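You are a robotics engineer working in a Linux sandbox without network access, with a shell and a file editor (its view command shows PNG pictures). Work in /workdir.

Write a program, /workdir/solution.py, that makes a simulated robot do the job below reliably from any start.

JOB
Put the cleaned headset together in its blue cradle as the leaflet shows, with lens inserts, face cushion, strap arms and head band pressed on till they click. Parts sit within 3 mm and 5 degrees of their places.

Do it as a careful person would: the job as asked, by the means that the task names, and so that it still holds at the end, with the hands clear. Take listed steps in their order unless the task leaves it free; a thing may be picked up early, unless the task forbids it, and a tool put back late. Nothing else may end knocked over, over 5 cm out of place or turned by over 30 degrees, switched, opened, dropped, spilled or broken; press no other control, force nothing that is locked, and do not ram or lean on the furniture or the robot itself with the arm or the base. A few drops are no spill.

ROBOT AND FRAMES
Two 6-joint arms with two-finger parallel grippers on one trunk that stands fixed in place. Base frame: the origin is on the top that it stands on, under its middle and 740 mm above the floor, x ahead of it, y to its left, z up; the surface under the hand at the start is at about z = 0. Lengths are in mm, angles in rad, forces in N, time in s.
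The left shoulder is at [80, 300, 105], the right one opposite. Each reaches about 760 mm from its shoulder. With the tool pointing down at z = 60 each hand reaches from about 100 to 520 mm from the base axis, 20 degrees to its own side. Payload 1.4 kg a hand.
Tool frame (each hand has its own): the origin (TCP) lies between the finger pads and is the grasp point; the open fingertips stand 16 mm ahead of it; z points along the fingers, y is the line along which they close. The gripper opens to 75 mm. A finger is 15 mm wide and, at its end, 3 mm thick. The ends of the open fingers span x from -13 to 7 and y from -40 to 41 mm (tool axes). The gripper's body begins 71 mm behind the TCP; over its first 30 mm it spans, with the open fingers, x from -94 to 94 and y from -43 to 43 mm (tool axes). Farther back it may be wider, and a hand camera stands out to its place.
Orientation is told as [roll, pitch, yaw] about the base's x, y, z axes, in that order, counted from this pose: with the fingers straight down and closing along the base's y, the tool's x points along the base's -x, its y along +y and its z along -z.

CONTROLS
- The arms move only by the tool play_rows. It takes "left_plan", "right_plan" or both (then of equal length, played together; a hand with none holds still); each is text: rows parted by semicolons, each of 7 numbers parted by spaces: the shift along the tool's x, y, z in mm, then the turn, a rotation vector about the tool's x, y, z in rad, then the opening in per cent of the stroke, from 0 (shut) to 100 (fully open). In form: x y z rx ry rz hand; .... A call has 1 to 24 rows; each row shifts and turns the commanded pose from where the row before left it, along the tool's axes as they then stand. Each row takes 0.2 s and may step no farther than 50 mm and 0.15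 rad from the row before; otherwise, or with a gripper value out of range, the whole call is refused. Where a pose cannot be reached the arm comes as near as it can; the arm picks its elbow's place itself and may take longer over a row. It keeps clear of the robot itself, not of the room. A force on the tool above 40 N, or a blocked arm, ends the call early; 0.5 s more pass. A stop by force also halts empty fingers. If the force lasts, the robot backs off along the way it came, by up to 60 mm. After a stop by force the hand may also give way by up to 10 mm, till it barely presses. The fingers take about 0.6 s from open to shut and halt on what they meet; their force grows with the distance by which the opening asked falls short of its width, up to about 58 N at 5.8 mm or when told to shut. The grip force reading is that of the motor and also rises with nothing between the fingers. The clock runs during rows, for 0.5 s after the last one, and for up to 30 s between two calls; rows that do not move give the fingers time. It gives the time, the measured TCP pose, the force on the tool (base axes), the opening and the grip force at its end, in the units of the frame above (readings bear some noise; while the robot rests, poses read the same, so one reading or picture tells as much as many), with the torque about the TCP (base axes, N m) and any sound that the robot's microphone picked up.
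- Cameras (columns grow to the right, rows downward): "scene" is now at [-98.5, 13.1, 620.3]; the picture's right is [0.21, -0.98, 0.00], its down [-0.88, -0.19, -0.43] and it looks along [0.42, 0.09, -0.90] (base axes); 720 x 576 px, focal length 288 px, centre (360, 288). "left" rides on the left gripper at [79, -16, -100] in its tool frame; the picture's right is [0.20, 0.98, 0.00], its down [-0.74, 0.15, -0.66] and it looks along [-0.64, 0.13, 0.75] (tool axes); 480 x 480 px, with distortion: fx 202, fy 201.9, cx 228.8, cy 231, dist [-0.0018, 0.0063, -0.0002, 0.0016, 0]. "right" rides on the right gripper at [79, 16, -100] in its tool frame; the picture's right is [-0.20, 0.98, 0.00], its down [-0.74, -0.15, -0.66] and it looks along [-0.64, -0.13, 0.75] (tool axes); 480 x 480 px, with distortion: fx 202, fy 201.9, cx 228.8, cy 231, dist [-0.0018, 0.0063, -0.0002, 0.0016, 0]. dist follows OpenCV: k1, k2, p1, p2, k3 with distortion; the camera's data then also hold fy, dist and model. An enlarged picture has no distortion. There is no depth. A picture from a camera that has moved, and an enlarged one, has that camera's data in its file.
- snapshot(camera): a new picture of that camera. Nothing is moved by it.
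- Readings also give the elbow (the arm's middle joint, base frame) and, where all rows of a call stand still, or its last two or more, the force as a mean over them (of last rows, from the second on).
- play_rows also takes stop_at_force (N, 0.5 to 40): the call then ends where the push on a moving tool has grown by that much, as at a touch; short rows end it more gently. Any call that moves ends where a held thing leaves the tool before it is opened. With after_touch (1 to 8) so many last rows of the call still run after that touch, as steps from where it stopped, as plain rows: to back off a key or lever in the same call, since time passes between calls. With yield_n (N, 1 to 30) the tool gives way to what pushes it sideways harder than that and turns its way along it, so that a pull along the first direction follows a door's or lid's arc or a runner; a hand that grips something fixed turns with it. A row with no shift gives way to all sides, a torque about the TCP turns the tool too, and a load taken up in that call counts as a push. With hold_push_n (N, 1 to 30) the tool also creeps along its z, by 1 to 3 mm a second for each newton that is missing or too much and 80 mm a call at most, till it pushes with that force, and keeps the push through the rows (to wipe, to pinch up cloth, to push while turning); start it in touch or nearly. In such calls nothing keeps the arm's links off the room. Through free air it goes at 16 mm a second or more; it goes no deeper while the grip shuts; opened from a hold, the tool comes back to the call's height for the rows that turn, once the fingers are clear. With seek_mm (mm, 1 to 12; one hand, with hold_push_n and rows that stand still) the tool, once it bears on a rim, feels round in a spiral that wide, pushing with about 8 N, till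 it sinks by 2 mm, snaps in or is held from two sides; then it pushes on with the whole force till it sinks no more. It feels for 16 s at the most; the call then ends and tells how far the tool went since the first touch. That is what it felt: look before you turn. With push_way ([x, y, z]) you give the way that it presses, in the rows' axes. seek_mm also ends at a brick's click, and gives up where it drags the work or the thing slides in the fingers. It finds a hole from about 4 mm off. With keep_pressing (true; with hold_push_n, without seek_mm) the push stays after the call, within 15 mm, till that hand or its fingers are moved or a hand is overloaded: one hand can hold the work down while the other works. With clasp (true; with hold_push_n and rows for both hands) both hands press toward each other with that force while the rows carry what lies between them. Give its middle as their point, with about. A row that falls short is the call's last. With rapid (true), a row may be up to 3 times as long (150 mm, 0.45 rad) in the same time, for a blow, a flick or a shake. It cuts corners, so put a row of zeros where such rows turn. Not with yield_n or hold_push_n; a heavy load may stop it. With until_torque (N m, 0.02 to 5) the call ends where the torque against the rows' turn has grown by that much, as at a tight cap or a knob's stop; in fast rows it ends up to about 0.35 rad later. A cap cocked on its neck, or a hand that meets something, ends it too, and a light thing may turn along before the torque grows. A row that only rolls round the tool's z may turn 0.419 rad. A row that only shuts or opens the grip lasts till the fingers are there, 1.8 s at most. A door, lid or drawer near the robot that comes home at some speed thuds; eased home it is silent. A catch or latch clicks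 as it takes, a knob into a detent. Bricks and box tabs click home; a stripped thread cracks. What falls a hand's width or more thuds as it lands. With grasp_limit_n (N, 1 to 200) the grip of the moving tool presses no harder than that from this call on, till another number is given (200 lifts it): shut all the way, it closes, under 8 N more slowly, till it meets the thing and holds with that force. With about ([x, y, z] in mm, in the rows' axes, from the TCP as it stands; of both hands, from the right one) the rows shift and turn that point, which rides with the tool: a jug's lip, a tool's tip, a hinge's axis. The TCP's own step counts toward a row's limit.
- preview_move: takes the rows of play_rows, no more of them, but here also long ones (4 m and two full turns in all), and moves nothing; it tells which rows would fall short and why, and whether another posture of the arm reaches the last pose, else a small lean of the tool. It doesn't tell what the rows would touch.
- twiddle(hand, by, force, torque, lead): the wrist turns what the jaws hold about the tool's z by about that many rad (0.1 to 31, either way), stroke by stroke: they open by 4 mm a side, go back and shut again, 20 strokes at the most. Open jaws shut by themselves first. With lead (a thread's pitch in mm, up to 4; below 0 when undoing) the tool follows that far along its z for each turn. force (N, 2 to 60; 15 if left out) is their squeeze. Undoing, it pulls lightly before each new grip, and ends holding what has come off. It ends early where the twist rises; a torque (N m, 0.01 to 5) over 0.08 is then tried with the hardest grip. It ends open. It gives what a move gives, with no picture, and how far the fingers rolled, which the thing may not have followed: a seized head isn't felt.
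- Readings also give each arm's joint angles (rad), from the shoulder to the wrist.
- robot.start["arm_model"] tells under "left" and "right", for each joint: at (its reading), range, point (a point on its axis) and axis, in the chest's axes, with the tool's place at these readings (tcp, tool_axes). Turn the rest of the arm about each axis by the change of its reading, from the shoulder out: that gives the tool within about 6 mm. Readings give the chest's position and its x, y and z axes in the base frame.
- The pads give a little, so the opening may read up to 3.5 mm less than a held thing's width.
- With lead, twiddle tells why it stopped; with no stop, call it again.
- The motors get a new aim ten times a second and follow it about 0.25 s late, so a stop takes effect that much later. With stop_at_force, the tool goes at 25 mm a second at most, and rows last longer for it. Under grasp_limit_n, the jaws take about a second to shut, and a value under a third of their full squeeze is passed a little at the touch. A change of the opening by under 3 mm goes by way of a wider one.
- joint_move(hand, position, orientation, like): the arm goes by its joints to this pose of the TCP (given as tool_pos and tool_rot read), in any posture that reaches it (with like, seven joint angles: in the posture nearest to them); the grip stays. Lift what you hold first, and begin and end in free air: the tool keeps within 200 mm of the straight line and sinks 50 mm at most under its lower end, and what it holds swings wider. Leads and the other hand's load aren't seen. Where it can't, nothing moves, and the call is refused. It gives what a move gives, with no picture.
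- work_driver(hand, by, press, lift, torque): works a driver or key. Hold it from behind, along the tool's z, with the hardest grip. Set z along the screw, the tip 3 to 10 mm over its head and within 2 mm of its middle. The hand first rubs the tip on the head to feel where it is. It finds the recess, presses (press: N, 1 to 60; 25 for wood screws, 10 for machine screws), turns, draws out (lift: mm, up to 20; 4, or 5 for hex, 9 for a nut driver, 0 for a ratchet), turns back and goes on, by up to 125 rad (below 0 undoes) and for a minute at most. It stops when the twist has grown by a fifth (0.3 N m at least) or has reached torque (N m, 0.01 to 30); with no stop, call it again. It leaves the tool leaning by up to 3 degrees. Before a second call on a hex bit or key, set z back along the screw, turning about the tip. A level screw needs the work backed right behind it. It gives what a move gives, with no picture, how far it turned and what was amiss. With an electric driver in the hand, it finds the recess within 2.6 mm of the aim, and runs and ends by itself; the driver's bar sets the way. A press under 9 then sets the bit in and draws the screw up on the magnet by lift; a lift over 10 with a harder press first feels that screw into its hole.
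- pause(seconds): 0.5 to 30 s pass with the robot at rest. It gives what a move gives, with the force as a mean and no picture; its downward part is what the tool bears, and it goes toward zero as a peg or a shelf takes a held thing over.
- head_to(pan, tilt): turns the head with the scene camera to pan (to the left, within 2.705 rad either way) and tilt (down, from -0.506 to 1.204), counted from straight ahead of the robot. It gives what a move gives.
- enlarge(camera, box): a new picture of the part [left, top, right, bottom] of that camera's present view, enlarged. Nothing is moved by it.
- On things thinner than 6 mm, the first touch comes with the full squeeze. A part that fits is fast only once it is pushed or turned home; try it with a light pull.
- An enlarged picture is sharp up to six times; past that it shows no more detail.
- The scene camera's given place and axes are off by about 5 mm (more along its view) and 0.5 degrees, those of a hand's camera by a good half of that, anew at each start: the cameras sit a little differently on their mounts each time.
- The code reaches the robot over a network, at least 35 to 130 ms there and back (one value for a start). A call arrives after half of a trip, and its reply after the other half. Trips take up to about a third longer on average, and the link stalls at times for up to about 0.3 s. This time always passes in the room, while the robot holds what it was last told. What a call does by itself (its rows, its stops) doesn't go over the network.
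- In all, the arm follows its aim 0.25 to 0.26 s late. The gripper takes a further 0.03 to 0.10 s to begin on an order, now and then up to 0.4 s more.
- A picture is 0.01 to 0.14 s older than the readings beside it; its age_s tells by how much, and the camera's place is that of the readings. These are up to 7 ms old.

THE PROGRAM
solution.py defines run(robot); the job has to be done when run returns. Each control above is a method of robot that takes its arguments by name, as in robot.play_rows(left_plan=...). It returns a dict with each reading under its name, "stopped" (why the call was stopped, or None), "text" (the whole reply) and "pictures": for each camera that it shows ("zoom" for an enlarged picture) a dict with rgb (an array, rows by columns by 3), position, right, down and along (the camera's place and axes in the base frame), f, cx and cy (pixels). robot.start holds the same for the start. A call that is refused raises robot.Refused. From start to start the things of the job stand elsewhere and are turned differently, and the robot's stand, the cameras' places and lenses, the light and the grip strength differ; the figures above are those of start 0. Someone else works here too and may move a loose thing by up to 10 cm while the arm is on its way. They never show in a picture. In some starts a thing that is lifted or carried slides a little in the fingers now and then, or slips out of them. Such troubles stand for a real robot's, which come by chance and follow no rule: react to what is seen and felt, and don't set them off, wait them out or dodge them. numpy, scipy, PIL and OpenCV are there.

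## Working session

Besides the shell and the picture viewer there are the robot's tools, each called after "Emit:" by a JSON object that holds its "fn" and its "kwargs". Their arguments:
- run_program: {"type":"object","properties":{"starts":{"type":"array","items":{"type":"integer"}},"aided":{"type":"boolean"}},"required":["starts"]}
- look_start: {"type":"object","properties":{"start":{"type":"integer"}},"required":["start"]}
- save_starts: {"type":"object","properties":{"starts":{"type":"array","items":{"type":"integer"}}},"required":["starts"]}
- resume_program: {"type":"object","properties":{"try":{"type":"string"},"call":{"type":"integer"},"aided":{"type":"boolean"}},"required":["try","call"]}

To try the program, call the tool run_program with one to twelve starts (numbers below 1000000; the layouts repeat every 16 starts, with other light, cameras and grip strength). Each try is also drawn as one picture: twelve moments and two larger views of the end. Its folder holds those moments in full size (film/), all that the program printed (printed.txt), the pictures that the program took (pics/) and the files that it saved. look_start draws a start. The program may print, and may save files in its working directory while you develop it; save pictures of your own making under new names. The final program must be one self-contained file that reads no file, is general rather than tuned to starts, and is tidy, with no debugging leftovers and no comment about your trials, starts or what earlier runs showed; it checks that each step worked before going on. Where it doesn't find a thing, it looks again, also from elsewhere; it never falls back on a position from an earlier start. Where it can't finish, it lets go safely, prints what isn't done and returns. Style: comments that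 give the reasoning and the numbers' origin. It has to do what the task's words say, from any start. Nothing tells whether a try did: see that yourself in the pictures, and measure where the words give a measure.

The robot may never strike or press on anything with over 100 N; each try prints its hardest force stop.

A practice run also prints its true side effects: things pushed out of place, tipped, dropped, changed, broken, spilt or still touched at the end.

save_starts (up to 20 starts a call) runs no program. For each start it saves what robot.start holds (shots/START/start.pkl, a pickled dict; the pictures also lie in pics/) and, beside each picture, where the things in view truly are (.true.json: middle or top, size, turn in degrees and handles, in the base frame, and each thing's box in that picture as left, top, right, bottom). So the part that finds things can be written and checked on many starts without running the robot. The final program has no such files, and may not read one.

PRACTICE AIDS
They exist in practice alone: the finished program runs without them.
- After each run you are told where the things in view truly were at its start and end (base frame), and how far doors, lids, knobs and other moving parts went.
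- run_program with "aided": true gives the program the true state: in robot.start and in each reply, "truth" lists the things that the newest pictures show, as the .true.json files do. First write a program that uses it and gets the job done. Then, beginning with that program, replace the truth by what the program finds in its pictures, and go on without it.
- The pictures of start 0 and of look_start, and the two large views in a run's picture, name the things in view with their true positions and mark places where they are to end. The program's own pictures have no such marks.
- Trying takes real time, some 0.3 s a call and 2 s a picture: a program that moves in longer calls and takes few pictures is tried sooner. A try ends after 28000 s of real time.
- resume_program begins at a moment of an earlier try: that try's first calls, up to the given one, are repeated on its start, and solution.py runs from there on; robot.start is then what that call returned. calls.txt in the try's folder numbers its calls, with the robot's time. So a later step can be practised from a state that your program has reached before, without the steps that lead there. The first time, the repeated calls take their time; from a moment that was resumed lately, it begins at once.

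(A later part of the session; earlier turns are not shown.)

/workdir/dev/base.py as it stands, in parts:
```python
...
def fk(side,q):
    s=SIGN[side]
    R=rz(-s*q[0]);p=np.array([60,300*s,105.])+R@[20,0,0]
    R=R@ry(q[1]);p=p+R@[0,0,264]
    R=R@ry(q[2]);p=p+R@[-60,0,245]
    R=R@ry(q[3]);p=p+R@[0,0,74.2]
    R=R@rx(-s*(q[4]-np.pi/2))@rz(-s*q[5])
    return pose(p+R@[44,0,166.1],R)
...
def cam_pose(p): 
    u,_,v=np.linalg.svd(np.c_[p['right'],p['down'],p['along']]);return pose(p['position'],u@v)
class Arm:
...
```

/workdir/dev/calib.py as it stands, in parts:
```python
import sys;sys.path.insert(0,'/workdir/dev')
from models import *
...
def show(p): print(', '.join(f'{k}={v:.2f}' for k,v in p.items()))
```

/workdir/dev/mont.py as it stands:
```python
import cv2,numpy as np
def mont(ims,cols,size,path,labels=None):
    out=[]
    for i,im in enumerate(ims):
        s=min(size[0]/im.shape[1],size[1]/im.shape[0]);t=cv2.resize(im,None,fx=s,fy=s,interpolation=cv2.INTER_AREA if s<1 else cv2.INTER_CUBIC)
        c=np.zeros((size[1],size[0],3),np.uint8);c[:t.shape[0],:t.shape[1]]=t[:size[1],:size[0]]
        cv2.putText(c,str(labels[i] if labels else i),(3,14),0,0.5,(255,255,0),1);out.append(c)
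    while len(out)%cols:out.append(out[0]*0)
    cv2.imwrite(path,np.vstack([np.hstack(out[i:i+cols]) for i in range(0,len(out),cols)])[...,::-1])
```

View /workdir/pics/v.png

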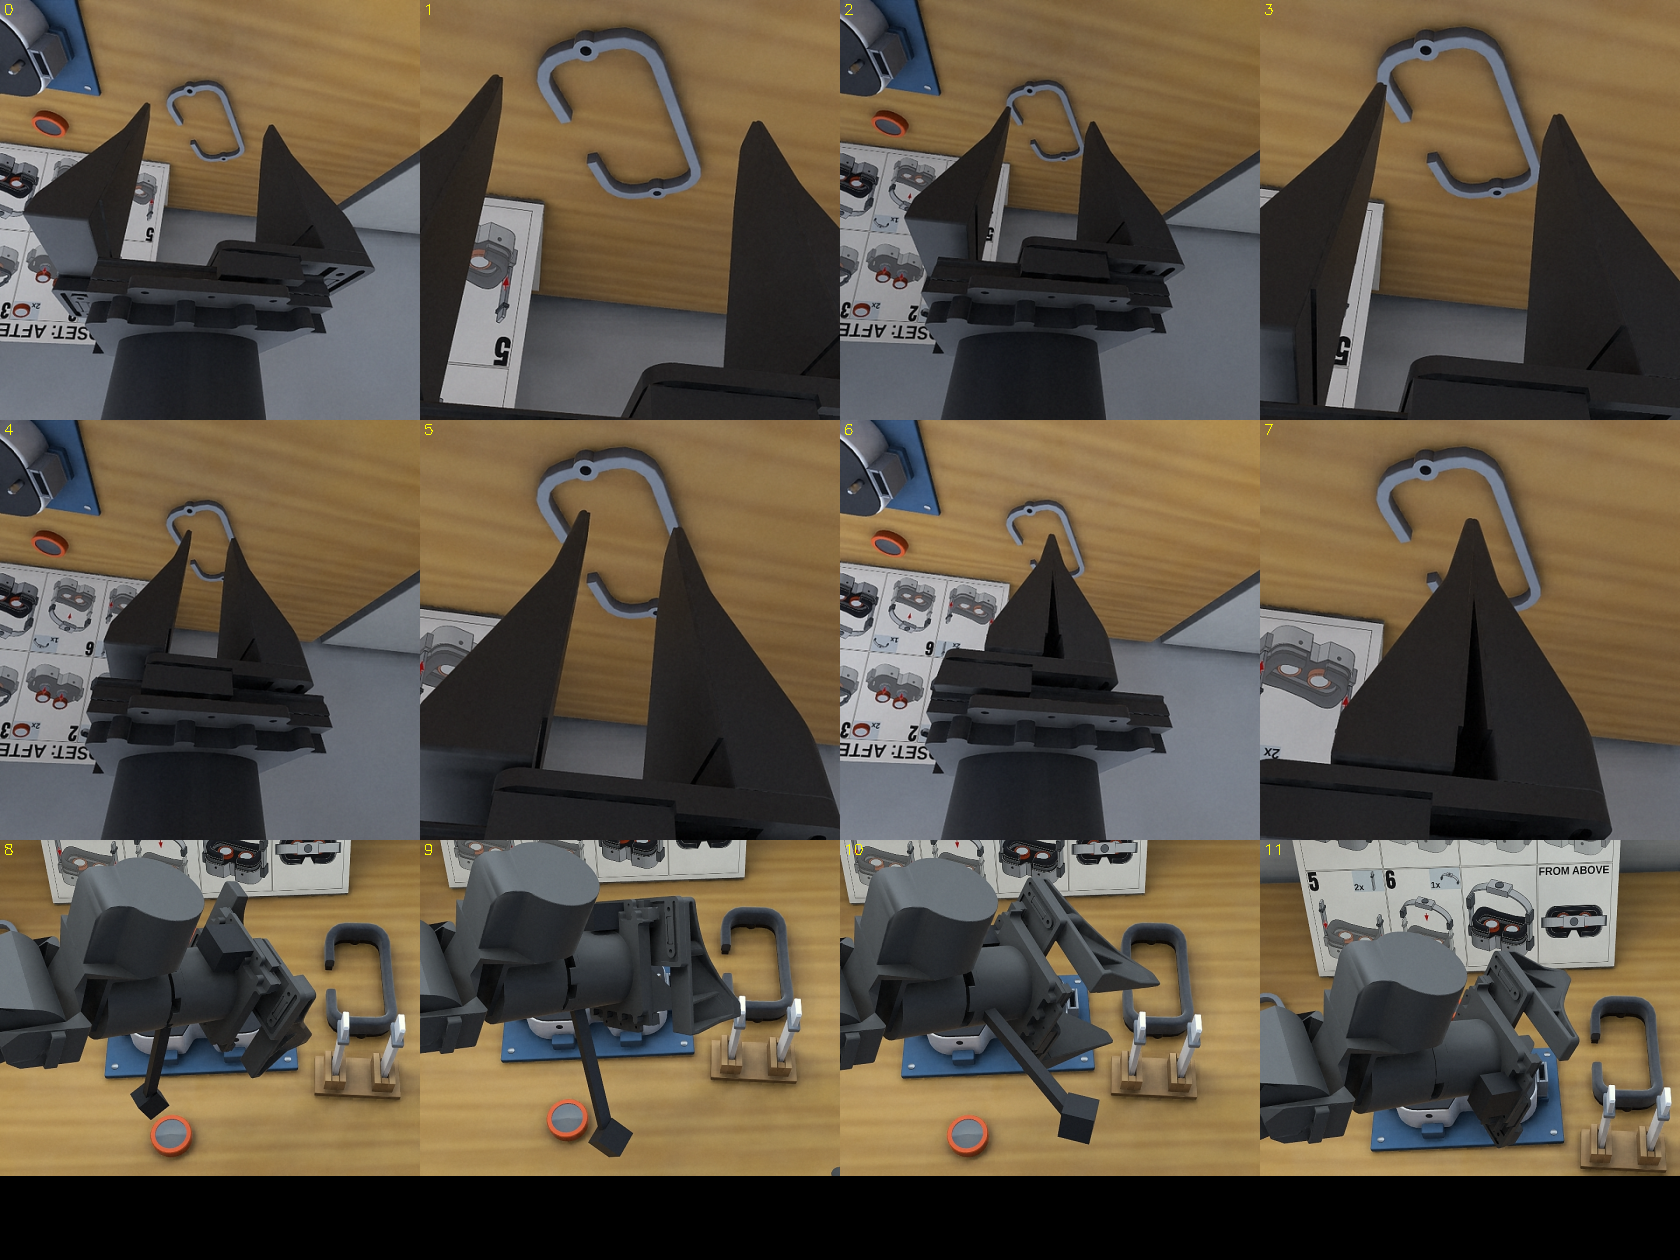

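```bash
mkdir -p /workdir/src; cd /workdir/src
cat > 10_poses.py <<'E'
import itertools

import cv2
import numpy as np
from scipy.spatial import cKDTree
from scipy.spatial.transform import Rotation

# ---------------------------------------------------------------------------
# Poses: 4 x 4 matrices, lengths in mm, angles in rad
# ---------------------------------------------------------------------------

X, Y, Z = np.eye(3)
DOWN = np.diag([-1.0, 1, -1, 1])  # the tool at orientation [0, 0, 0]


def pose(place=(0, 0, 0), turn=(0, 0, 0)):
    """A pose from a place and a rotation vector."""
    T = np.eye(4)
    T[:3, :3] = cv2.Rodrigues(np.asarray(turn, float))[0]
    T[:3, 3] = place
    return T


def twist(T):
    """The place and the rotation vector of a pose, as six numbers."""
    return np.r_[T[:3, 3], Rotation.from_matrix(T[:3, :3]).as_rotvec()]


def inv(T):
    back = np.eye(4)
    back[:3, :3] = T[:3, :3].T
    back[:3, 3] = -T[:3, 3] @ T[:3, :3]
    return back


def apply(T, points):
    return np.asarray(points, float) @ T[:3, :3].T + T[:3, 3]


def raised(T, height):
    return pose(height * Z) @ T


def heading(T):
    return np.arctan2(T[1, 0], T[0, 0])


def norm(v):
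    return np.linalg.norm(v, axis=-1)


class Frame:
    """A pose that rides on another one (on the base frame if there is none)."""

    def __init__(self, local, parent=None):
        self.local, self.parent = local, parent

    @property
    def world(self):
        return self.parent.world @ self.local if self.parent else self.local

    def lineage(self):
        return [self] + (self.parent.lineage() if self.parent else [])

    def ride(self, parent):
        """Change the parent without moving."""
        self.local = inv(parent.world) @ self.world if parent else self.world
        self.parent = parent


E
cat > 20_kin.py <<'E'
# ---------------------------------------------------------------------------
# Kinematics and bulk of an arm. Link lengths and joint ranges are those of
# robot.start["arm_model"], without its third joint, which cannot move.
# ---------------------------------------------------------------------------

SIDES = {"left": 1, "right": -1}
LOWEST = np.array([-2.583, -1.536, 0.5, -1.536, 0.035, -2.059])  # the elbow stays 0.5 rad bent
HIGHEST = np.array([3.019, 2.059, 3.054, 1.536, 3.107, 2.059])
UPPER_ARM, FOREARM, WRIST, HAND = 264.0, (-60.0, 0, 245.0), 74.2, (44.0, 0, 166.1)
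PAD = np.array([0, 0, 8.5])  # middle of the round fingertip: 16 mm less half the finger's width


def arm_base(side):
    return np.array([60.0, 300 * SIDES[side], 105])


def joint_frames(side, q):
    """The frame after each joint, the joint axes in those frames, and the tool's pose."""
    s = SIDES[side]
    axes = (-s * Z, Y, Y, Y, -s * X, -s * Z)
    offsets = (arm_base(side), 20 * X, UPPER_ARM * Z, FOREARM, WRIST * Z, 0 * Z)
    T, frames = np.eye(4), []
    for axis, offset, angle in zip(axes, offsets, q - [0, 0, 0, 0, np.pi / 2, 0]):
        T = T @ pose(offset, axis * angle)
        frames.append(T)
    return frames, axes, T @ pose(HAND)


def forward(side, q):
    return joint_frames(side, q)[2]


def inverse(side, T):
    """Joint angles, elbow up. Beyond reach the elbow comes out straight, which is out of range."""
    s = SIDES[side]
    wrist = T[:3, 3] - T[:3, :3] @ HAND - arm_base(side)
    azimuth = np.arctan2(wrist[1], wrist[0])
    M = pose(turn=-azimuth * Z)[:3, :3] @ T[:3, :3]
    pitch = np.arctan2(M[0, 2], M[2, 2]) % (2 * np.pi)
    out = np.hypot(wrist[0], wrist[1]) - 20 - WRIST * np.sin(pitch)
    up = wrist[2] - WRIST * np.cos(pitch)
    forearm = norm(FOREARM)
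    bend = np.arccos(np.clip((out ** 2 + up ** 2 - UPPER_ARM ** 2 - forearm ** 2) / (2 * UPPER_ARM * forearm), -1, 1))
    shoulder = np.arctan2(out, up) - np.arctan2(forearm * np.sin(bend), UPPER_ARM + forearm * np.cos(bend))
    elbow = bend - np.arctan2(FOREARM[0], FOREARM[2])
    return np.array([-s * azimuth, shoulder, elbow, pitch - shoulder - elbow,
                     np.pi / 2 + s * np.arcsin(np.clip(M[1, 2], -1, 1)), -s * np.arctan2(M[1, 0], M[1, 1])])


def leeway(q):
    """How far the nearest joint is from the end of its range."""
    return min((q - LOWEST).min(), (HIGHEST - q).min())


def jacobian(side, q, point):
    """How a point that rides with the tool moves with each joint (3 x 6)."""
    frames, axes, _ = joint_frames(side, q)
    return np.array([np.cross(T[:3, :3] @ axis, point - T[:3, 3]) for T, axis in zip(frames, axes)]).T


# A finger is a wedge with a fin toward -x. Levels: z, least x, greatest x, thickness.
FINGER = ((14.5, -4, 4, 3), (9, -11, 7, 3.4), (2, -17, 7, 4.6), (-7, -24, 7, 7), (-18, -33, 7, 11),
          (-31, -44, 7, 16), (-45, -58, 9, 22), (-60, -92, 11, 26))


def hand_spheres(side, width):
    """The gripper as spheres (x, y, z, radius) in the tool frame."""
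    spheres = [(x, way * (width + t) / 2, z, t / 2) for z, x0, x1, t in FINGER for way in (-1, 1)
               for x in np.linspace(x0 + t / 2, x1 - t / 2, 2 if z > 10 else 4)]
    spheres += [(x, y, -86, 22) for x in (-76, -44, -10) for y in (-26, 26)]
    lens_side = -16 * SIDES[side]
    spheres += [(-44, 0, -125, 36), (10, lens_side / 3, -125, 12), (35, lens_side / 2, -118, 12),
                (58, lens_side, -114, 12), (85, lens_side, -108, 22)]
    return np.array(spheres, float)


# The links as spheres: joint frame, then x, y, z in it and the radius.
LINKS = ([(1, 0, 0, z, 48) for z in (70, 135, 200)] + [(2, 0, 0, 0, 55)]
         + [(2, -60, 0, z, 42) for z in (30, 85, 140, 195)] + [(3, 0, 0, 0, 48), (3, 0, 0, 40, 48), (4, 0, 0, 0, 48)])


def arm_spheres(side, q, hand):
    """The links and the given tool-frame spheres in the base frame."""
    frames, _, tool = joint_frames(side, q)
    links = np.array([np.r_[apply(frames[j], place), radius] for j, *place, radius in LINKS])
    return np.vstack([links, np.c_[apply(tool, hand[:, :3]), hand[:, 3]]])


E
cat > 30_shapes.py <<'E'
# ---------------------------------------------------------------------------
# Shapes, as measured with the cameras. Each stands on z = 0 with its long
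# side along x; the visor's nose notch and the rings' gaps face -y.
# ---------------------------------------------------------------------------

SHARP, SMOOTH, PLAIN = 2, 1, 0  # which edges of a solid show: creases too, its outline, none


def loft(rings, kind=SMOOTH):
    """A closed solid through rings of equally many points: vertices, triangles, kind."""
    rings = np.asarray(rings, float)
    count, n, _ = rings.shape
    vertices = np.vstack([rings.reshape(-1, 3), rings[0].mean(0), rings[-1].mean(0)])
    i = np.arange(n)
    j = (i + 1) % n
    last = (count - 1) * n
    faces = [np.c_[j, i, np.full(n, count * n)], np.c_[i + last, j + last, np.full(n, count * n + 1)]]
    for a in range(0, last, n):
        faces += [np.c_[i + a, j + a, j + a + n], np.c_[i + a, j + a + n, i + a + n]]
    faces = np.vstack(faces)
    return vertices, faces if np.linalg.det(vertices[faces]).sum() > 0 else faces[:, ::-1], kind


def level(xy, z):
    return np.c_[xy, np.full(len(xy), float(z))]


def lathe(x, y, profile, n=28, kind=SMOOTH):
    """A round solid from (radius, z) pairs; the polygon is widened to the circle's mean radius."""
    a = np.arange(n) * 2 * np.pi / n
    circle = np.c_[np.cos(a), np.sin(a)] * (1 + (1 - np.cos(np.pi / n)) * 2 / 3)
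    return loft([level(r * circle + [x, y], z) for r, z in profile], kind)


def disc(x, y, radius, z, n=28):
    """A round mark on a face: a glass, a hole, a screw head."""
    return lathe(x, y, [(radius, z + 0.05), (radius - 1, z + 0.1)], n)


def rounded(a, b, r, n):
    """The outline of a rectangle with half sides a, b and corners of radius r in n pieces."""
    t = np.linspace(0, np.pi / 2, n + 1)
    return np.vstack([np.c_[sx * (a - r) + r * np.cos(t + u), sy * (b - r) + r * np.sin(t + u)]
                      for sx, sy, u in ((1, -1, -np.pi / 2), (1, 1, 0), (-1, 1, np.pi / 2), (-1, -1, np.pi))])


def box(x, y, a, b, z0, z1, fillet=0.0, kind=SMOOTH):
    if not fillet:
        return loft([level(np.array([[a, -b], [a, b], [-a, b], [-a, -b]]) + [x, y], z) for z in (z0, z1)], kind)
    near = 0.29 * fillet  # 1 - cos 45 degrees
    steps = [(fillet, z0), (near, z0 + near), (0, z0 + fillet), (0, z1 - fillet), (near, z1 - near), (fillet, z1)]
    return loft([level(rounded(a - d, b - d, max(fillet - d, 0.05), 2) + [x, y], z) for d, z in steps], kind)


def sweep(path, sections):
    """Rings from cross-sections (outward, z) along a level path."""
    d = np.diff(path, axis=0)
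    d /= norm(d)[:, None]
    along = np.vstack([d[:1], d[1:] + d[:-1], d[-1:]])
    along /= norm(along)[:, None]
    return np.array([np.c_[p + np.outer(s[:, 0], [u[1], -u[0]]), s[:, 1]] for p, u, s in zip(path, along, sections)])


class Mesh:
    """Solids that can be drawn: which edges show from a camera, and what they hide."""

    def __init__(self, solids):
        starts = np.cumsum([0] + [len(v) for v, _, _ in solids])
        self.vertices = np.vstack([v for v, _, _ in solids])
        self.faces = np.vstack([f + start for (_, f, _), start in zip(solids, starts)])
        corners = self.vertices[self.faces]
        cross = np.cross(corners[:, 1] - corners[:, 0], corners[:, 2] - corners[:, 0])
        self.areas = norm(cross) / 2
        self.normals = cross / (2 * self.areas[:, None] + 1e-12)
        # Each edge belongs to two faces, so sorting pairs them up.
        edges = np.sort(self.faces[:, [0, 1, 1, 2, 2, 0]].reshape(-1, 2), axis=1)
        order = np.lexsort(edges.T)
        pairs = (order // 3).reshape(-1, 2)
        kinds = np.concatenate([np.full(len(f), kind) for _, f, kind in solids])[pairs[:, 0]]
        flatness = (self.normals[pairs[:, 0]] * self.normals[pairs[:, 1]]).sum(1)
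        keep = (flatness < 0.99999) & (kinds != PLAIN)
        self.edges, self.pairs = edges[order[::2]][keep], pairs[keep]
        self.creases = ((flatness < 0.5) & (kinds == SHARP))[keep]

    def surface(self, count):
        """Points strewn evenly over the faces."""
        rng = np.random.default_rng(0)
        total = np.cumsum(self.areas)
        faces = self.faces[np.searchsorted(total, (np.arange(count) + 0.5) / count * total[-1])]
        return (self.vertices[faces] * rng.dirichlet(np.ones(3), count)[:, :, None]).sum(1)

    def facing(self, T):
        return ((inv(T)[:3, 3] - self.vertices[self.faces[:, 0]]) * self.normals).sum(1) > 0

    def nearness(self, T, rays):
        """1 / depth of the nearest face along each ray (x, y, 1), or 0. T is the pose in the camera."""
        corners = apply(T, self.vertices)[self.faces[self.facing(T)]]
        corners = corners[np.abs(np.linalg.det(corners)) > 1e-6]
        if not len(corners) or not len(rays):
            return np.zeros(len(rays))
        # A ray hits a triangle where it is a positive mix of the three corners.
        mix = np.linalg.inv(corners).astype(np.float32)
        rays = level(rays, 1).astype(np.float32)
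        a, b, c = (rays @ mix[:, :, k].T for k in range(3))
        return np.where(np.minimum(np.minimum(a, b), c) >= 0, a + b + c, 0).max(1)

    def outline(self, T, spacing):
        """Points on the edges that face the camera, with their normals in the picture."""
        front = self.facing(T)[self.pairs]
        index = np.flatnonzero((front[:, 0] != front[:, 1]) | (front[:, 0] & self.creases))
        ends = apply(T, self.vertices)[self.edges[index]]
        ahead = ends[:, :, 2].min(1) > 15
        index, ends = index[ahead], ends[ahead]
        span = np.diff(ends[:, :, :2] / ends[:, :, 2:], axis=1)[:, 0]
        length = np.minimum(norm(span), 3)
        total = np.cumsum(length)
        at = np.arange(spacing / 2, length.sum() - 1e-9, spacing)
        k = np.searchsorted(total, at)
        t = 1 - (total[k] - at) / length[k]
        t = t * ends[k, 0, 2] / (t * ends[k, 0, 2] + (1 - t) * ends[k, 1, 2])  # undo the perspective
        points = ends[k, 0] + t[:, None] * (ends[k, 1] - ends[k, 0])
        normals = span[k, ::-1] * [1, -1] / norm(span[k])[:, None]
        out = self.normals[self.pairs[index[k]]].sum(1) @ T[:3, :3].T
        inward = (normals * (out[:, :2] - out[:, 2:] * points[:, :2] / points[:, 2:])).sum(1) < 0
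        normals[inward] *= -1
        return points, normals


PLATE, BARREL_TOP, PIN_TOP = 53.0, 61.0, 70.0  # heights on the visor, from the table
BARREL, PIN, SOCKET = (32.0, 4.0), 75.0, 91.5  # places on the visor, either side of its middle
BOTH = (-1, 1)


def cradle_shape():
    solids = [box(0, 0, 115, 70, 0, 8, 1.5, SHARP)]
    for s, t in itertools.product(BOTH, BOTH):
        solids += [disc(s * 103, t * 58, 3.8, 9.2, 12), box(s * 40, t * 53.1, 12.7, 6.8, 6, 23.8, 1.5)]
    return Mesh(solids)


def visor_shape():
    def face(a, b, r, z):
        return level(np.vstack([rounded(a, b, r, 6), [[-18.6, -b], [-7.85, -24.3], [7.85, -24.3], [18.6, -b]]]), z)

    solids = [loft([face(84.9, 46, 29.5, z) for z in (8, 48.5)]),
              loft([face(82.8, 44.7, 29.2, z) for z in (49.5, PLATE)], SHARP)]
    for s in BOTH:
        x, y = s * BARREL[0], BARREL[1]
        solids += [lathe(x, y, [(18.9, PLATE), (18.9, 57), (17, BARREL_TOP)]), disc(x, y, 15.9, BARREL_TOP),
                   lathe(s * PIN, 0, [(2.9, PLATE), (2.9, PIN_TOP - 2), (1.9, PIN_TOP)], 10),
                   box(s * SOCKET, 0, 6.35, 14.3, 18, PLATE)]
    return Mesh(solids)


def lens_shape():
    return Mesh([lathe(0, 0, [(23, 0), (23, 12.2), (22, 13.2)], 36), disc(0, 0, 17.6, 13.2, 36)])


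def open_ring(back=()):
    """The middle line of the spacer and the cushion, from one side of the gap round to the other."""
    corners = rounded(PIN, 37, 22, 4)
    return np.vstack([[[23, -37]], corners[:10], np.array([[x, 37] for x in back]).reshape(-1, 2),
                      corners[10:], [[-23, -37]]])


def spacer_shape():
    path, wall, height = open_ring(), 3.83, 9.85
    solids = [loft(sweep(path, [np.array([[-wall, 0], [wall, 0], [wall, height], [-wall, height]])] * len(path)), SHARP)]
    for s in BOTH:
        solids += [lathe(s * PIN, 0, [(7.55, 0), (7.55, height + 0.02)], 16, SHARP), disc(s * PIN, 0, 3.3, height, 12)]
    return Mesh(solids)


def cushion_shape():
    def section(top):  # a hard base 8.1 mm high under a rounded pad of foam
        foam = top - 8.1
        half = np.array([[4.34, 0], [4.34, 8.1], [5.89, 8.4], [6.29, 8.1 + 0.27 * foam], [4.97, 8.1 + 0.92 * foam],
                         [2.64, 8.1 + 1.04 * foam]])
        return np.vstack([half, half[::-1] * [-1, 1]])

    tops = [21.4, 25.4, 27.4, 29.4, 30.4, 31.3, 31.8, 30.9, 30.1, 27.9, 25.8, 22.4, 21.3]
    ring = loft(sweep(open_ring((35, 15, -15, -35)), [section(top) for top in tops + tops[::-1]]))
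    return Mesh([ring] + [lathe(s * PIN, 0, [(7.36, 0), (7.36, 9)], 16) for s in BOTH])


def strap_shape():
    def blade(*steps):
        return loft([level(rounded(a, b, 0.8, 2), z) for a, b, z in steps])

    return Mesh([blade((2, 9.5, 0), (3, 11, 2), (3, 11, 93)), box(0, 0, 6, 14, 92, 99, 1.2),
                 blade((3, 11, 99), (3, 11, 118.3), (2, 9.3, 120))])


def band_shape():
    t = np.linspace(0, np.pi, 21)
    path = np.c_[91.7 * np.cos(t), 27.4 + 52.3 * np.sin(t)]
    arch = sweep(path, [np.array([[-1.8, -13.3], [1.8, -13.3], [1.8, 13.3], [-1.8, 13.3]])] * len(path))
    return Mesh([loft(arch[:, :, [0, 2, 1]]), box(0, 0, 30.9, 16.75, 70.85, 88.8, 3),
                 lathe(0, 0, [(11.95, 88.8), (11.95, 91.5)], 24)]
                + [box(s * SOCKET, 0, 6.5, 14.4, 0, 26.7) for s in BOTH])


def rack_shape():
    return Mesh([box(0, 0, 50, 25, 0, 8, kind=SHARP)] + [box(s * 28, 0, 10.3, 18.5, 8, 30, kind=SHARP) for s in BOTH])


def leaflet_shape():
    """A board that leans back from its front edge at y = 0."""
    return Mesh([loft([[[x, 0, 0], [x, 4, 0], [x, 144, 263], [x, 140, 265]] for x in (-210, 210)])])


def gripper_shape(width):
    """The gripper as its own camera sees it."""
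    levels = ((16, -0.44, 1.16, 1.57, 1.94), (13, -8.05, 6.96, 2.12, 1.99), (-12.1, -27.2, 5.87, 7.57, 6.52),
              (-48, -56, 6.3, 22.2, 17.8))
    finger = np.array([[[x0, 0, z], [x1, 0, z], [x1, t1, z], [x0, t0, z]] for z, x0, x1, t1, t0 in levels])
    return Mesh([loft((finger + [0, width / 2, 0]) * [1, s, 1]) for s in BOTH]
                + [box(-40, 0, 52, 80, -170, -47, kind=PLAIN)])


class Thing(Frame):
    """A shape at a pose."""

    def __init__(self, name, mesh, local=np.eye(4), parent=None):
        super().__init__(local, parent)
        self.name, self.mesh = name, mesh
        self.cloud = mesh.surface(int(min(mesh.areas.sum() / 5, 12000)))  # a point every 2 to 3 mm

    def corners(self):
        return apply(self.world, self.mesh.vertices)


E
cat > 40_fit.py <<'E'
# ---------------------------------------------------------------------------
# Measuring: the shapes' edges are laid on the edges in the pictures
# ---------------------------------------------------------------------------


def camera_pose(picture):
    u, _, v = np.linalg.svd(np.c_[picture["right"], picture["down"], picture["along"]])
    T = pose(picture["position"])
    T[:3, :3] = u @ v
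    return T


class View:
    """A picture, the frame of its camera, and the things and spheres that may block the sight."""

    def __init__(self, picture, camera, things=(), spheres=np.zeros((0, 4))):
        self.rgb, self.camera, self.things, self.spheres = picture["rgb"], camera, list(things), spheres
        self.smooth = cv2.GaussianBlur(self.rgb.astype(np.float32), (0, 0), 0.8)
        self.f, self.centre = picture["f"], np.array([picture["cx"], picture["cy"]])
        self.size = np.array(self.rgb.shape[1::-1])

    def pixels(self, points):
        """Where points of the base frame show."""
        local = apply(inv(self.camera.world), points)
        return local[..., :2] / np.maximum(local[..., 2:], 1) * self.f + self.centre

    def behind_spheres(self, points):
        eye = self.camera.world[:3, 3]
        sight, centres = points - eye, self.spheres[:, :3] - eye
        along = sight / norm(sight)[:, None] @ centres.T
        return (((centres ** 2).sum(1) - along ** 2 < self.spheres[:, 3] ** 2)
                & (along > 0) & (along < norm(sight)[:, None])).any(1)

    def outline(self, thing, gap=4):
        """The thing's edge points that nothing hides, in its own frame, and their normals."""
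        to_camera = inv(self.camera.world)
        T = to_camera @ thing.world
        points, normals = thing.mesh.outline(T, gap / self.f)
        rays = points[:, :2] / points[:, 2:]
        pixels = rays * self.f + self.centre
        k = np.flatnonzero(((pixels > 3) & (pixels < self.size - 4)).all(1))
        k = k[thing.mesh.nearness(T, rays[k] + normals[k] * 0.3 / self.f) < 1 / (points[k, 2] - 0.8)]
        k = k[~self.behind_spheres(apply(self.camera.world, points[k]))]
        for other in self.things:
            if other is thing or not len(k):
                continue
            extent = self.pixels(other.corners())
            if (extent.min(0) > pixels[k].max(0)).any() or (extent.max(0) < pixels[k].min(0)).any():
                continue
            for aside in (-3, 3):  # an edge within 3 pixels of being hidden is left out too
                near = other.mesh.nearness(to_camera @ other.world, rays[k] + normals[k] * aside / self.f)
                k = k[near < 1 / (points[k, 2] - 1.5)]
        return apply(inv(T), points[k]), normals[k]

    def edges_across(self, pixels, normals, reach):
        """The three strongest edges along each normal: their offsets in pixels and their contrast."""
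        steps = np.arange(-reach - 2, reach + 3)
        profile = 0
        for aside in (-1.5, 0, 1.5):
            at = pixels[:, None] + aside * (normals[:, ::-1] * [-1, 1])[:, None] + steps[:, None] * normals[:, None]
            profile = profile + cv2.remap(self.smooth, (at - 0.5).astype(np.float32), None, cv2.INTER_LINEAR,
                                          borderMode=cv2.BORDER_REPLICATE) / 3
        slope = norm(profile[:, 2:] - profile[:, :-2])
        before, here, after = slope[:, :-2], slope[:, 1:-1], slope[:, 2:]
        light = (profile[:, 3:-1] + profile[:, 1:-3]).mean(2) / 2 + 40
        contrast = np.where((here > before) & (here >= after), here / light, 0)
        offsets = steps[2:-2] + 0.5 * (before - after) / np.minimum(before - 2 * here + after, -1e-6)
        best = np.argsort(-contrast, axis=1)[:, :3]
        contrast = np.take_along_axis(contrast, best, 1)
        return np.where(contrast > 0.06, np.take_along_axis(offsets, best, 1), 99), contrast  # 0.06: above the grain

    def search(self, pixels, normals, reach):
        """Shift, turn and scale an outline to where the picture has most edges of its directions."""
        half = cv2.resize(self.smooth, None, fx=0.5, fy=0.5, interpolation=cv2.INTER_AREA)
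        gx, gy = (cv2.Sobel(half, cv2.CV_32F, *way) / 4 / (half.mean(2, keepdims=True) + 40) for way in ((1, 0), (0, 1)))
        r, border, maps = int(reach / 2), 60, []
        for a in np.arange(8) * np.pi / 8:
            strength = np.maximum(norm(gx * np.cos(a) + gy * np.sin(a)) - 1.5 * norm(gy * np.cos(a) - gx * np.sin(a)), 0)
            blurred = cv2.GaussianBlur((strength / (strength + 0.15)).astype(np.float32), (0, 0), 0.8)
            maps.append(np.pad(blurred, r + border, constant_values=0.1))
        few = slice(None, None, max(1, len(pixels) // 300))
        angles, middle = np.arctan2(normals[few, 1], normals[few, 0]), pixels.mean(0)
        best, found = -1, pixels
        for turn, scale in itertools.product(np.arange(-3, 4) * 0.025, (0.94, 0.97, 1, 1.03, 1.06)):
            warped = middle + scale * (pixels - middle) @ pose(turn=turn * Z)[:2, :2].T
            cells = np.clip(np.floor(warped[few] / 2).astype(int) + border, 0, self.size // 2 + 2 * border - 1)
            votes = np.zeros((2 * r + 1, 2 * r + 1), np.float32)
            for (x, y), way in zip(cells, np.round((angles + turn) * 8 / np.pi).astype(int) % 8):
                votes += maps[way][y:y + 2 * r + 1, x:x + 2 * r + 1]
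            if votes.max() > best:
                y, x = np.unravel_index(votes.argmax(), votes.shape)
                best, found = votes.max(), warped + 2 * np.array([x - r, y - r])
        return found


def spread(shift, turn):
    return np.array([shift] * 3 + [turn] * 3)


def level_spread(shift, turn):
    """For a thing that stands on the table: it only slides and turns about z."""
    return np.array([shift, shift, 0.01, 1e-4, 1e-4, turn])


class Fit:
    """Least squares over some frames, each held to where it was by its expected error."""

    def __init__(self, free):
        self.frames = list(free)
        self.before = [frame.local for frame in self.frames]
        self.stiffness = 1 / np.concatenate(list(free.values())) ** 2
        self.found = {}

    def slopes(self, view, thing, points, normals):
        """How far each point moves along its normal, in pixels, with each frame's twist."""
        camera = view.camera.world
        points = apply(thing.world, points)
        local = apply(inv(camera), points)
        pull = view.f / local[:, 2:] * np.c_[normals, -(normals * local[:, :2]).sum(1) / local[:, 2]] @ camera[:3, :3].T
        columns = []
        for frame in self.frames:
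            sign = (frame in thing.lineage()) - (frame in view.camera.lineage())
            own = sign * pull @ frame.world[:3, :3]
            columns += [own, np.cross(apply(inv(frame.world), points), own)]
        return np.hstack(columns)

    def step(self, terms):
        """One Gauss-Newton step over (slopes, misses, weights) terms."""
        drift = np.concatenate([twist(inv(T) @ frame.local) for T, frame in zip(self.before, self.frames)])
        matrix, target = np.diag(self.stiffness), -self.stiffness * drift
        for slopes, misses, weights in terms:
            matrix += slopes.T * weights @ slopes
            target += slopes.T * weights @ misses
        self.covariance = np.linalg.inv(matrix)
        for frame, change in zip(self.frames, (self.covariance @ target).reshape(-1, 6)):
            frame.local = frame.local @ pose(change[:3], change[3:])

    def rough(self, view, things, reach):
        """Bring things that may be up to reach pixels off near their edges, all by one 2D match."""
        outlines = [(thing, *view.outline(thing, 5)) for thing in things]
        pixels = np.vstack([view.pixels(apply(thing.world, points)) for thing, points, _ in outlines])
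        if len(pixels) < 20:
            return self
        goals = np.split(view.search(pixels, np.vstack([normals for _, _, normals in outlines]), reach),
                         np.cumsum([len(points) for _, points, _ in outlines]))
        for _ in range(3):
            self.step([(self.slopes(view, thing, points, np.tile(way, (len(points), 1))),
                        (goal - view.pixels(apply(thing.world, points))) @ way, np.full(len(points), 4 / len(pixels)))
                       for (thing, points, _), goal in zip(outlines, goals) for way in np.eye(2)])
        return self

    def fine(self, pairs, reaches=(8, 6, 4, 3)):
        """Fit (view, thing) pairs, with a tolerance that narrows from round to round."""
        for reach in reaches:
            tolerance = {8: 4, 6: 2, 4: 1.2, 3: 0.8}[reach]
            matches = []
            for view, thing in pairs:
                points, normals = view.outline(thing)
                self.found[view, thing] = np.zeros(0)
                if len(points):
                    pixels = view.pixels(apply(thing.world, points))
                    matches.append((view, thing, points, normals, pixels, *view.edges_across(pixels, normals, reach)))
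            for _ in range(4):
                terms = []
                for view, thing, points, normals, pixels, offsets, contrast in matches:
                    misses = offsets - ((view.pixels(apply(thing.world, points)) - pixels) * normals).sum(1)[:, None]
                    weights = contrast / (contrast + 0.15) / (1 + (misses / tolerance) ** 2) ** 2
                    best = np.arange(len(points)), weights.argmax(1)
                    self.found[view, thing] = misses[best]
                    # Neighbouring points err together, so each counts for less than its own precision.
                    terms.append((self.slopes(view, thing, points, normals), misses[best],
                                  0.5 * weights[best] / tolerance))
                self.step(terms)
        return self

    def share(self, thing):
        """The share of the thing's visible outline that lies on an edge; 0 if hardly any is in sight."""
        misses = np.concatenate([m for (_, other), m in self.found.items() if other is thing] + [[]])
        return np.mean(np.abs(misses) < 1.2) if len(misses) >= 25 else 0.0

    def undo(self):
        for frame, T in zip(self.frames, self.before):
            frame.local = T


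E
cat > /workdir/dev/lib.py <<'E'
import glob,pickle,json,sys,time
for _f in sorted(glob.glob('/workdir/src/*.py')): exec(compile(open(_f).read(),_f,'exec'))
sys.path.insert(0,'/workdir/dev')
from mont import mont
np.set_printoptions(precision=2,suppress=True,linewidth=200)
def start(n): return pickle.load(open(f'/workdir/shots/{n}/start.pkl','rb'))
def truth(n):
    out={}
    for f in glob.glob(f'/workdir/shots/{n}/pics/*.true.json'):
        for t in json.load(open(f))['things']: out[t['name'],tuple(t['centre'])]=t
    return list(out.values())
def TP(t): return pose([*t['centre'][:2],t['foot_top_z'][0] if t['name']=='strap arm' else 0],np.radians(t['yaw'])*Z)
def overlay(view,things,k=1.5):
    im=cv2.resize((255*(view.rgb/255.)**0.7).astype(np.uint8),None,fx=k,fy=k,interpolation=cv2.INTER_CUBIC)
    for th in things:
        p,n=view.outline(th)
        if not len(p): continue
        px=view.pixels(apply(th.world,p));off,_=view.edges_across(px,n,3)
        for u,r in zip(px,np.abs(off).min(1)):
            cv2.circle(im,tuple(int(v*16) for v in u*k-0.5),14,(0,255,0) if r<1.2 else (255,0,0),-1,cv2.LINE_AA,4)
    return im
E
cd /workdir; python3 - <<'E'
exec(open('dev/lib.py').read())
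import base
q=np.array([.3,.2,1.8,1.1,1.4,.5])
for s in SIDES: print(np.abs(forward(s,q)-base.fk(s,q)).max(),inverse(s,forward(s,q))-q)
ims=[]
for n in (1,3,6,7,8,12):
    S=start(n);T={t['name']:t for t in truth(n)}
    cam=Frame(camera_pose(S['pictures']['scene']));v=View(S['pictures']['scene'],cam)
    lf=Thing('leaflet',leaflet_shape(),TP(T['leaflet'])@pose([0,-96,0]))
    th=[lf]
    if 'headset visor' in T:
        c=Thing('cradle',cradle_shape(),TP(T['headset visor']));vi=Thing('visor',visor_shape(),np.eye(4),c);v.things=[c,vi]
        t=time.time();f=Fit({cam:spread(8,.01)}).rough(v,[c,vi],14).fine([(v,c),(v,vi)],(4,3));print(time.time()-t,f.share(c),f.share(vi));th+=[c,vi]
    ims.append(overlay(v,th,2)[:640,300:1100])
mont(ims,3,(640,512),'pics/v.png')
E
```

```text
0.0 [-0. -0.  0.  0.  0. -0.]
0.0 [-0. -0.  0.  0.  0. -0.]
0.09052085876464844 0.9850746268656716 0.8881578947368421
0.09486007690429688 1.0 0.8666666666666667
0.07881999015808105 0.9857142857142858 0.8148148148148148
0.07912755012512207 0.9156626506024096 0.7819148936170213
0.07680726051330566 0.9722222222222222 0.8994082840236687
```

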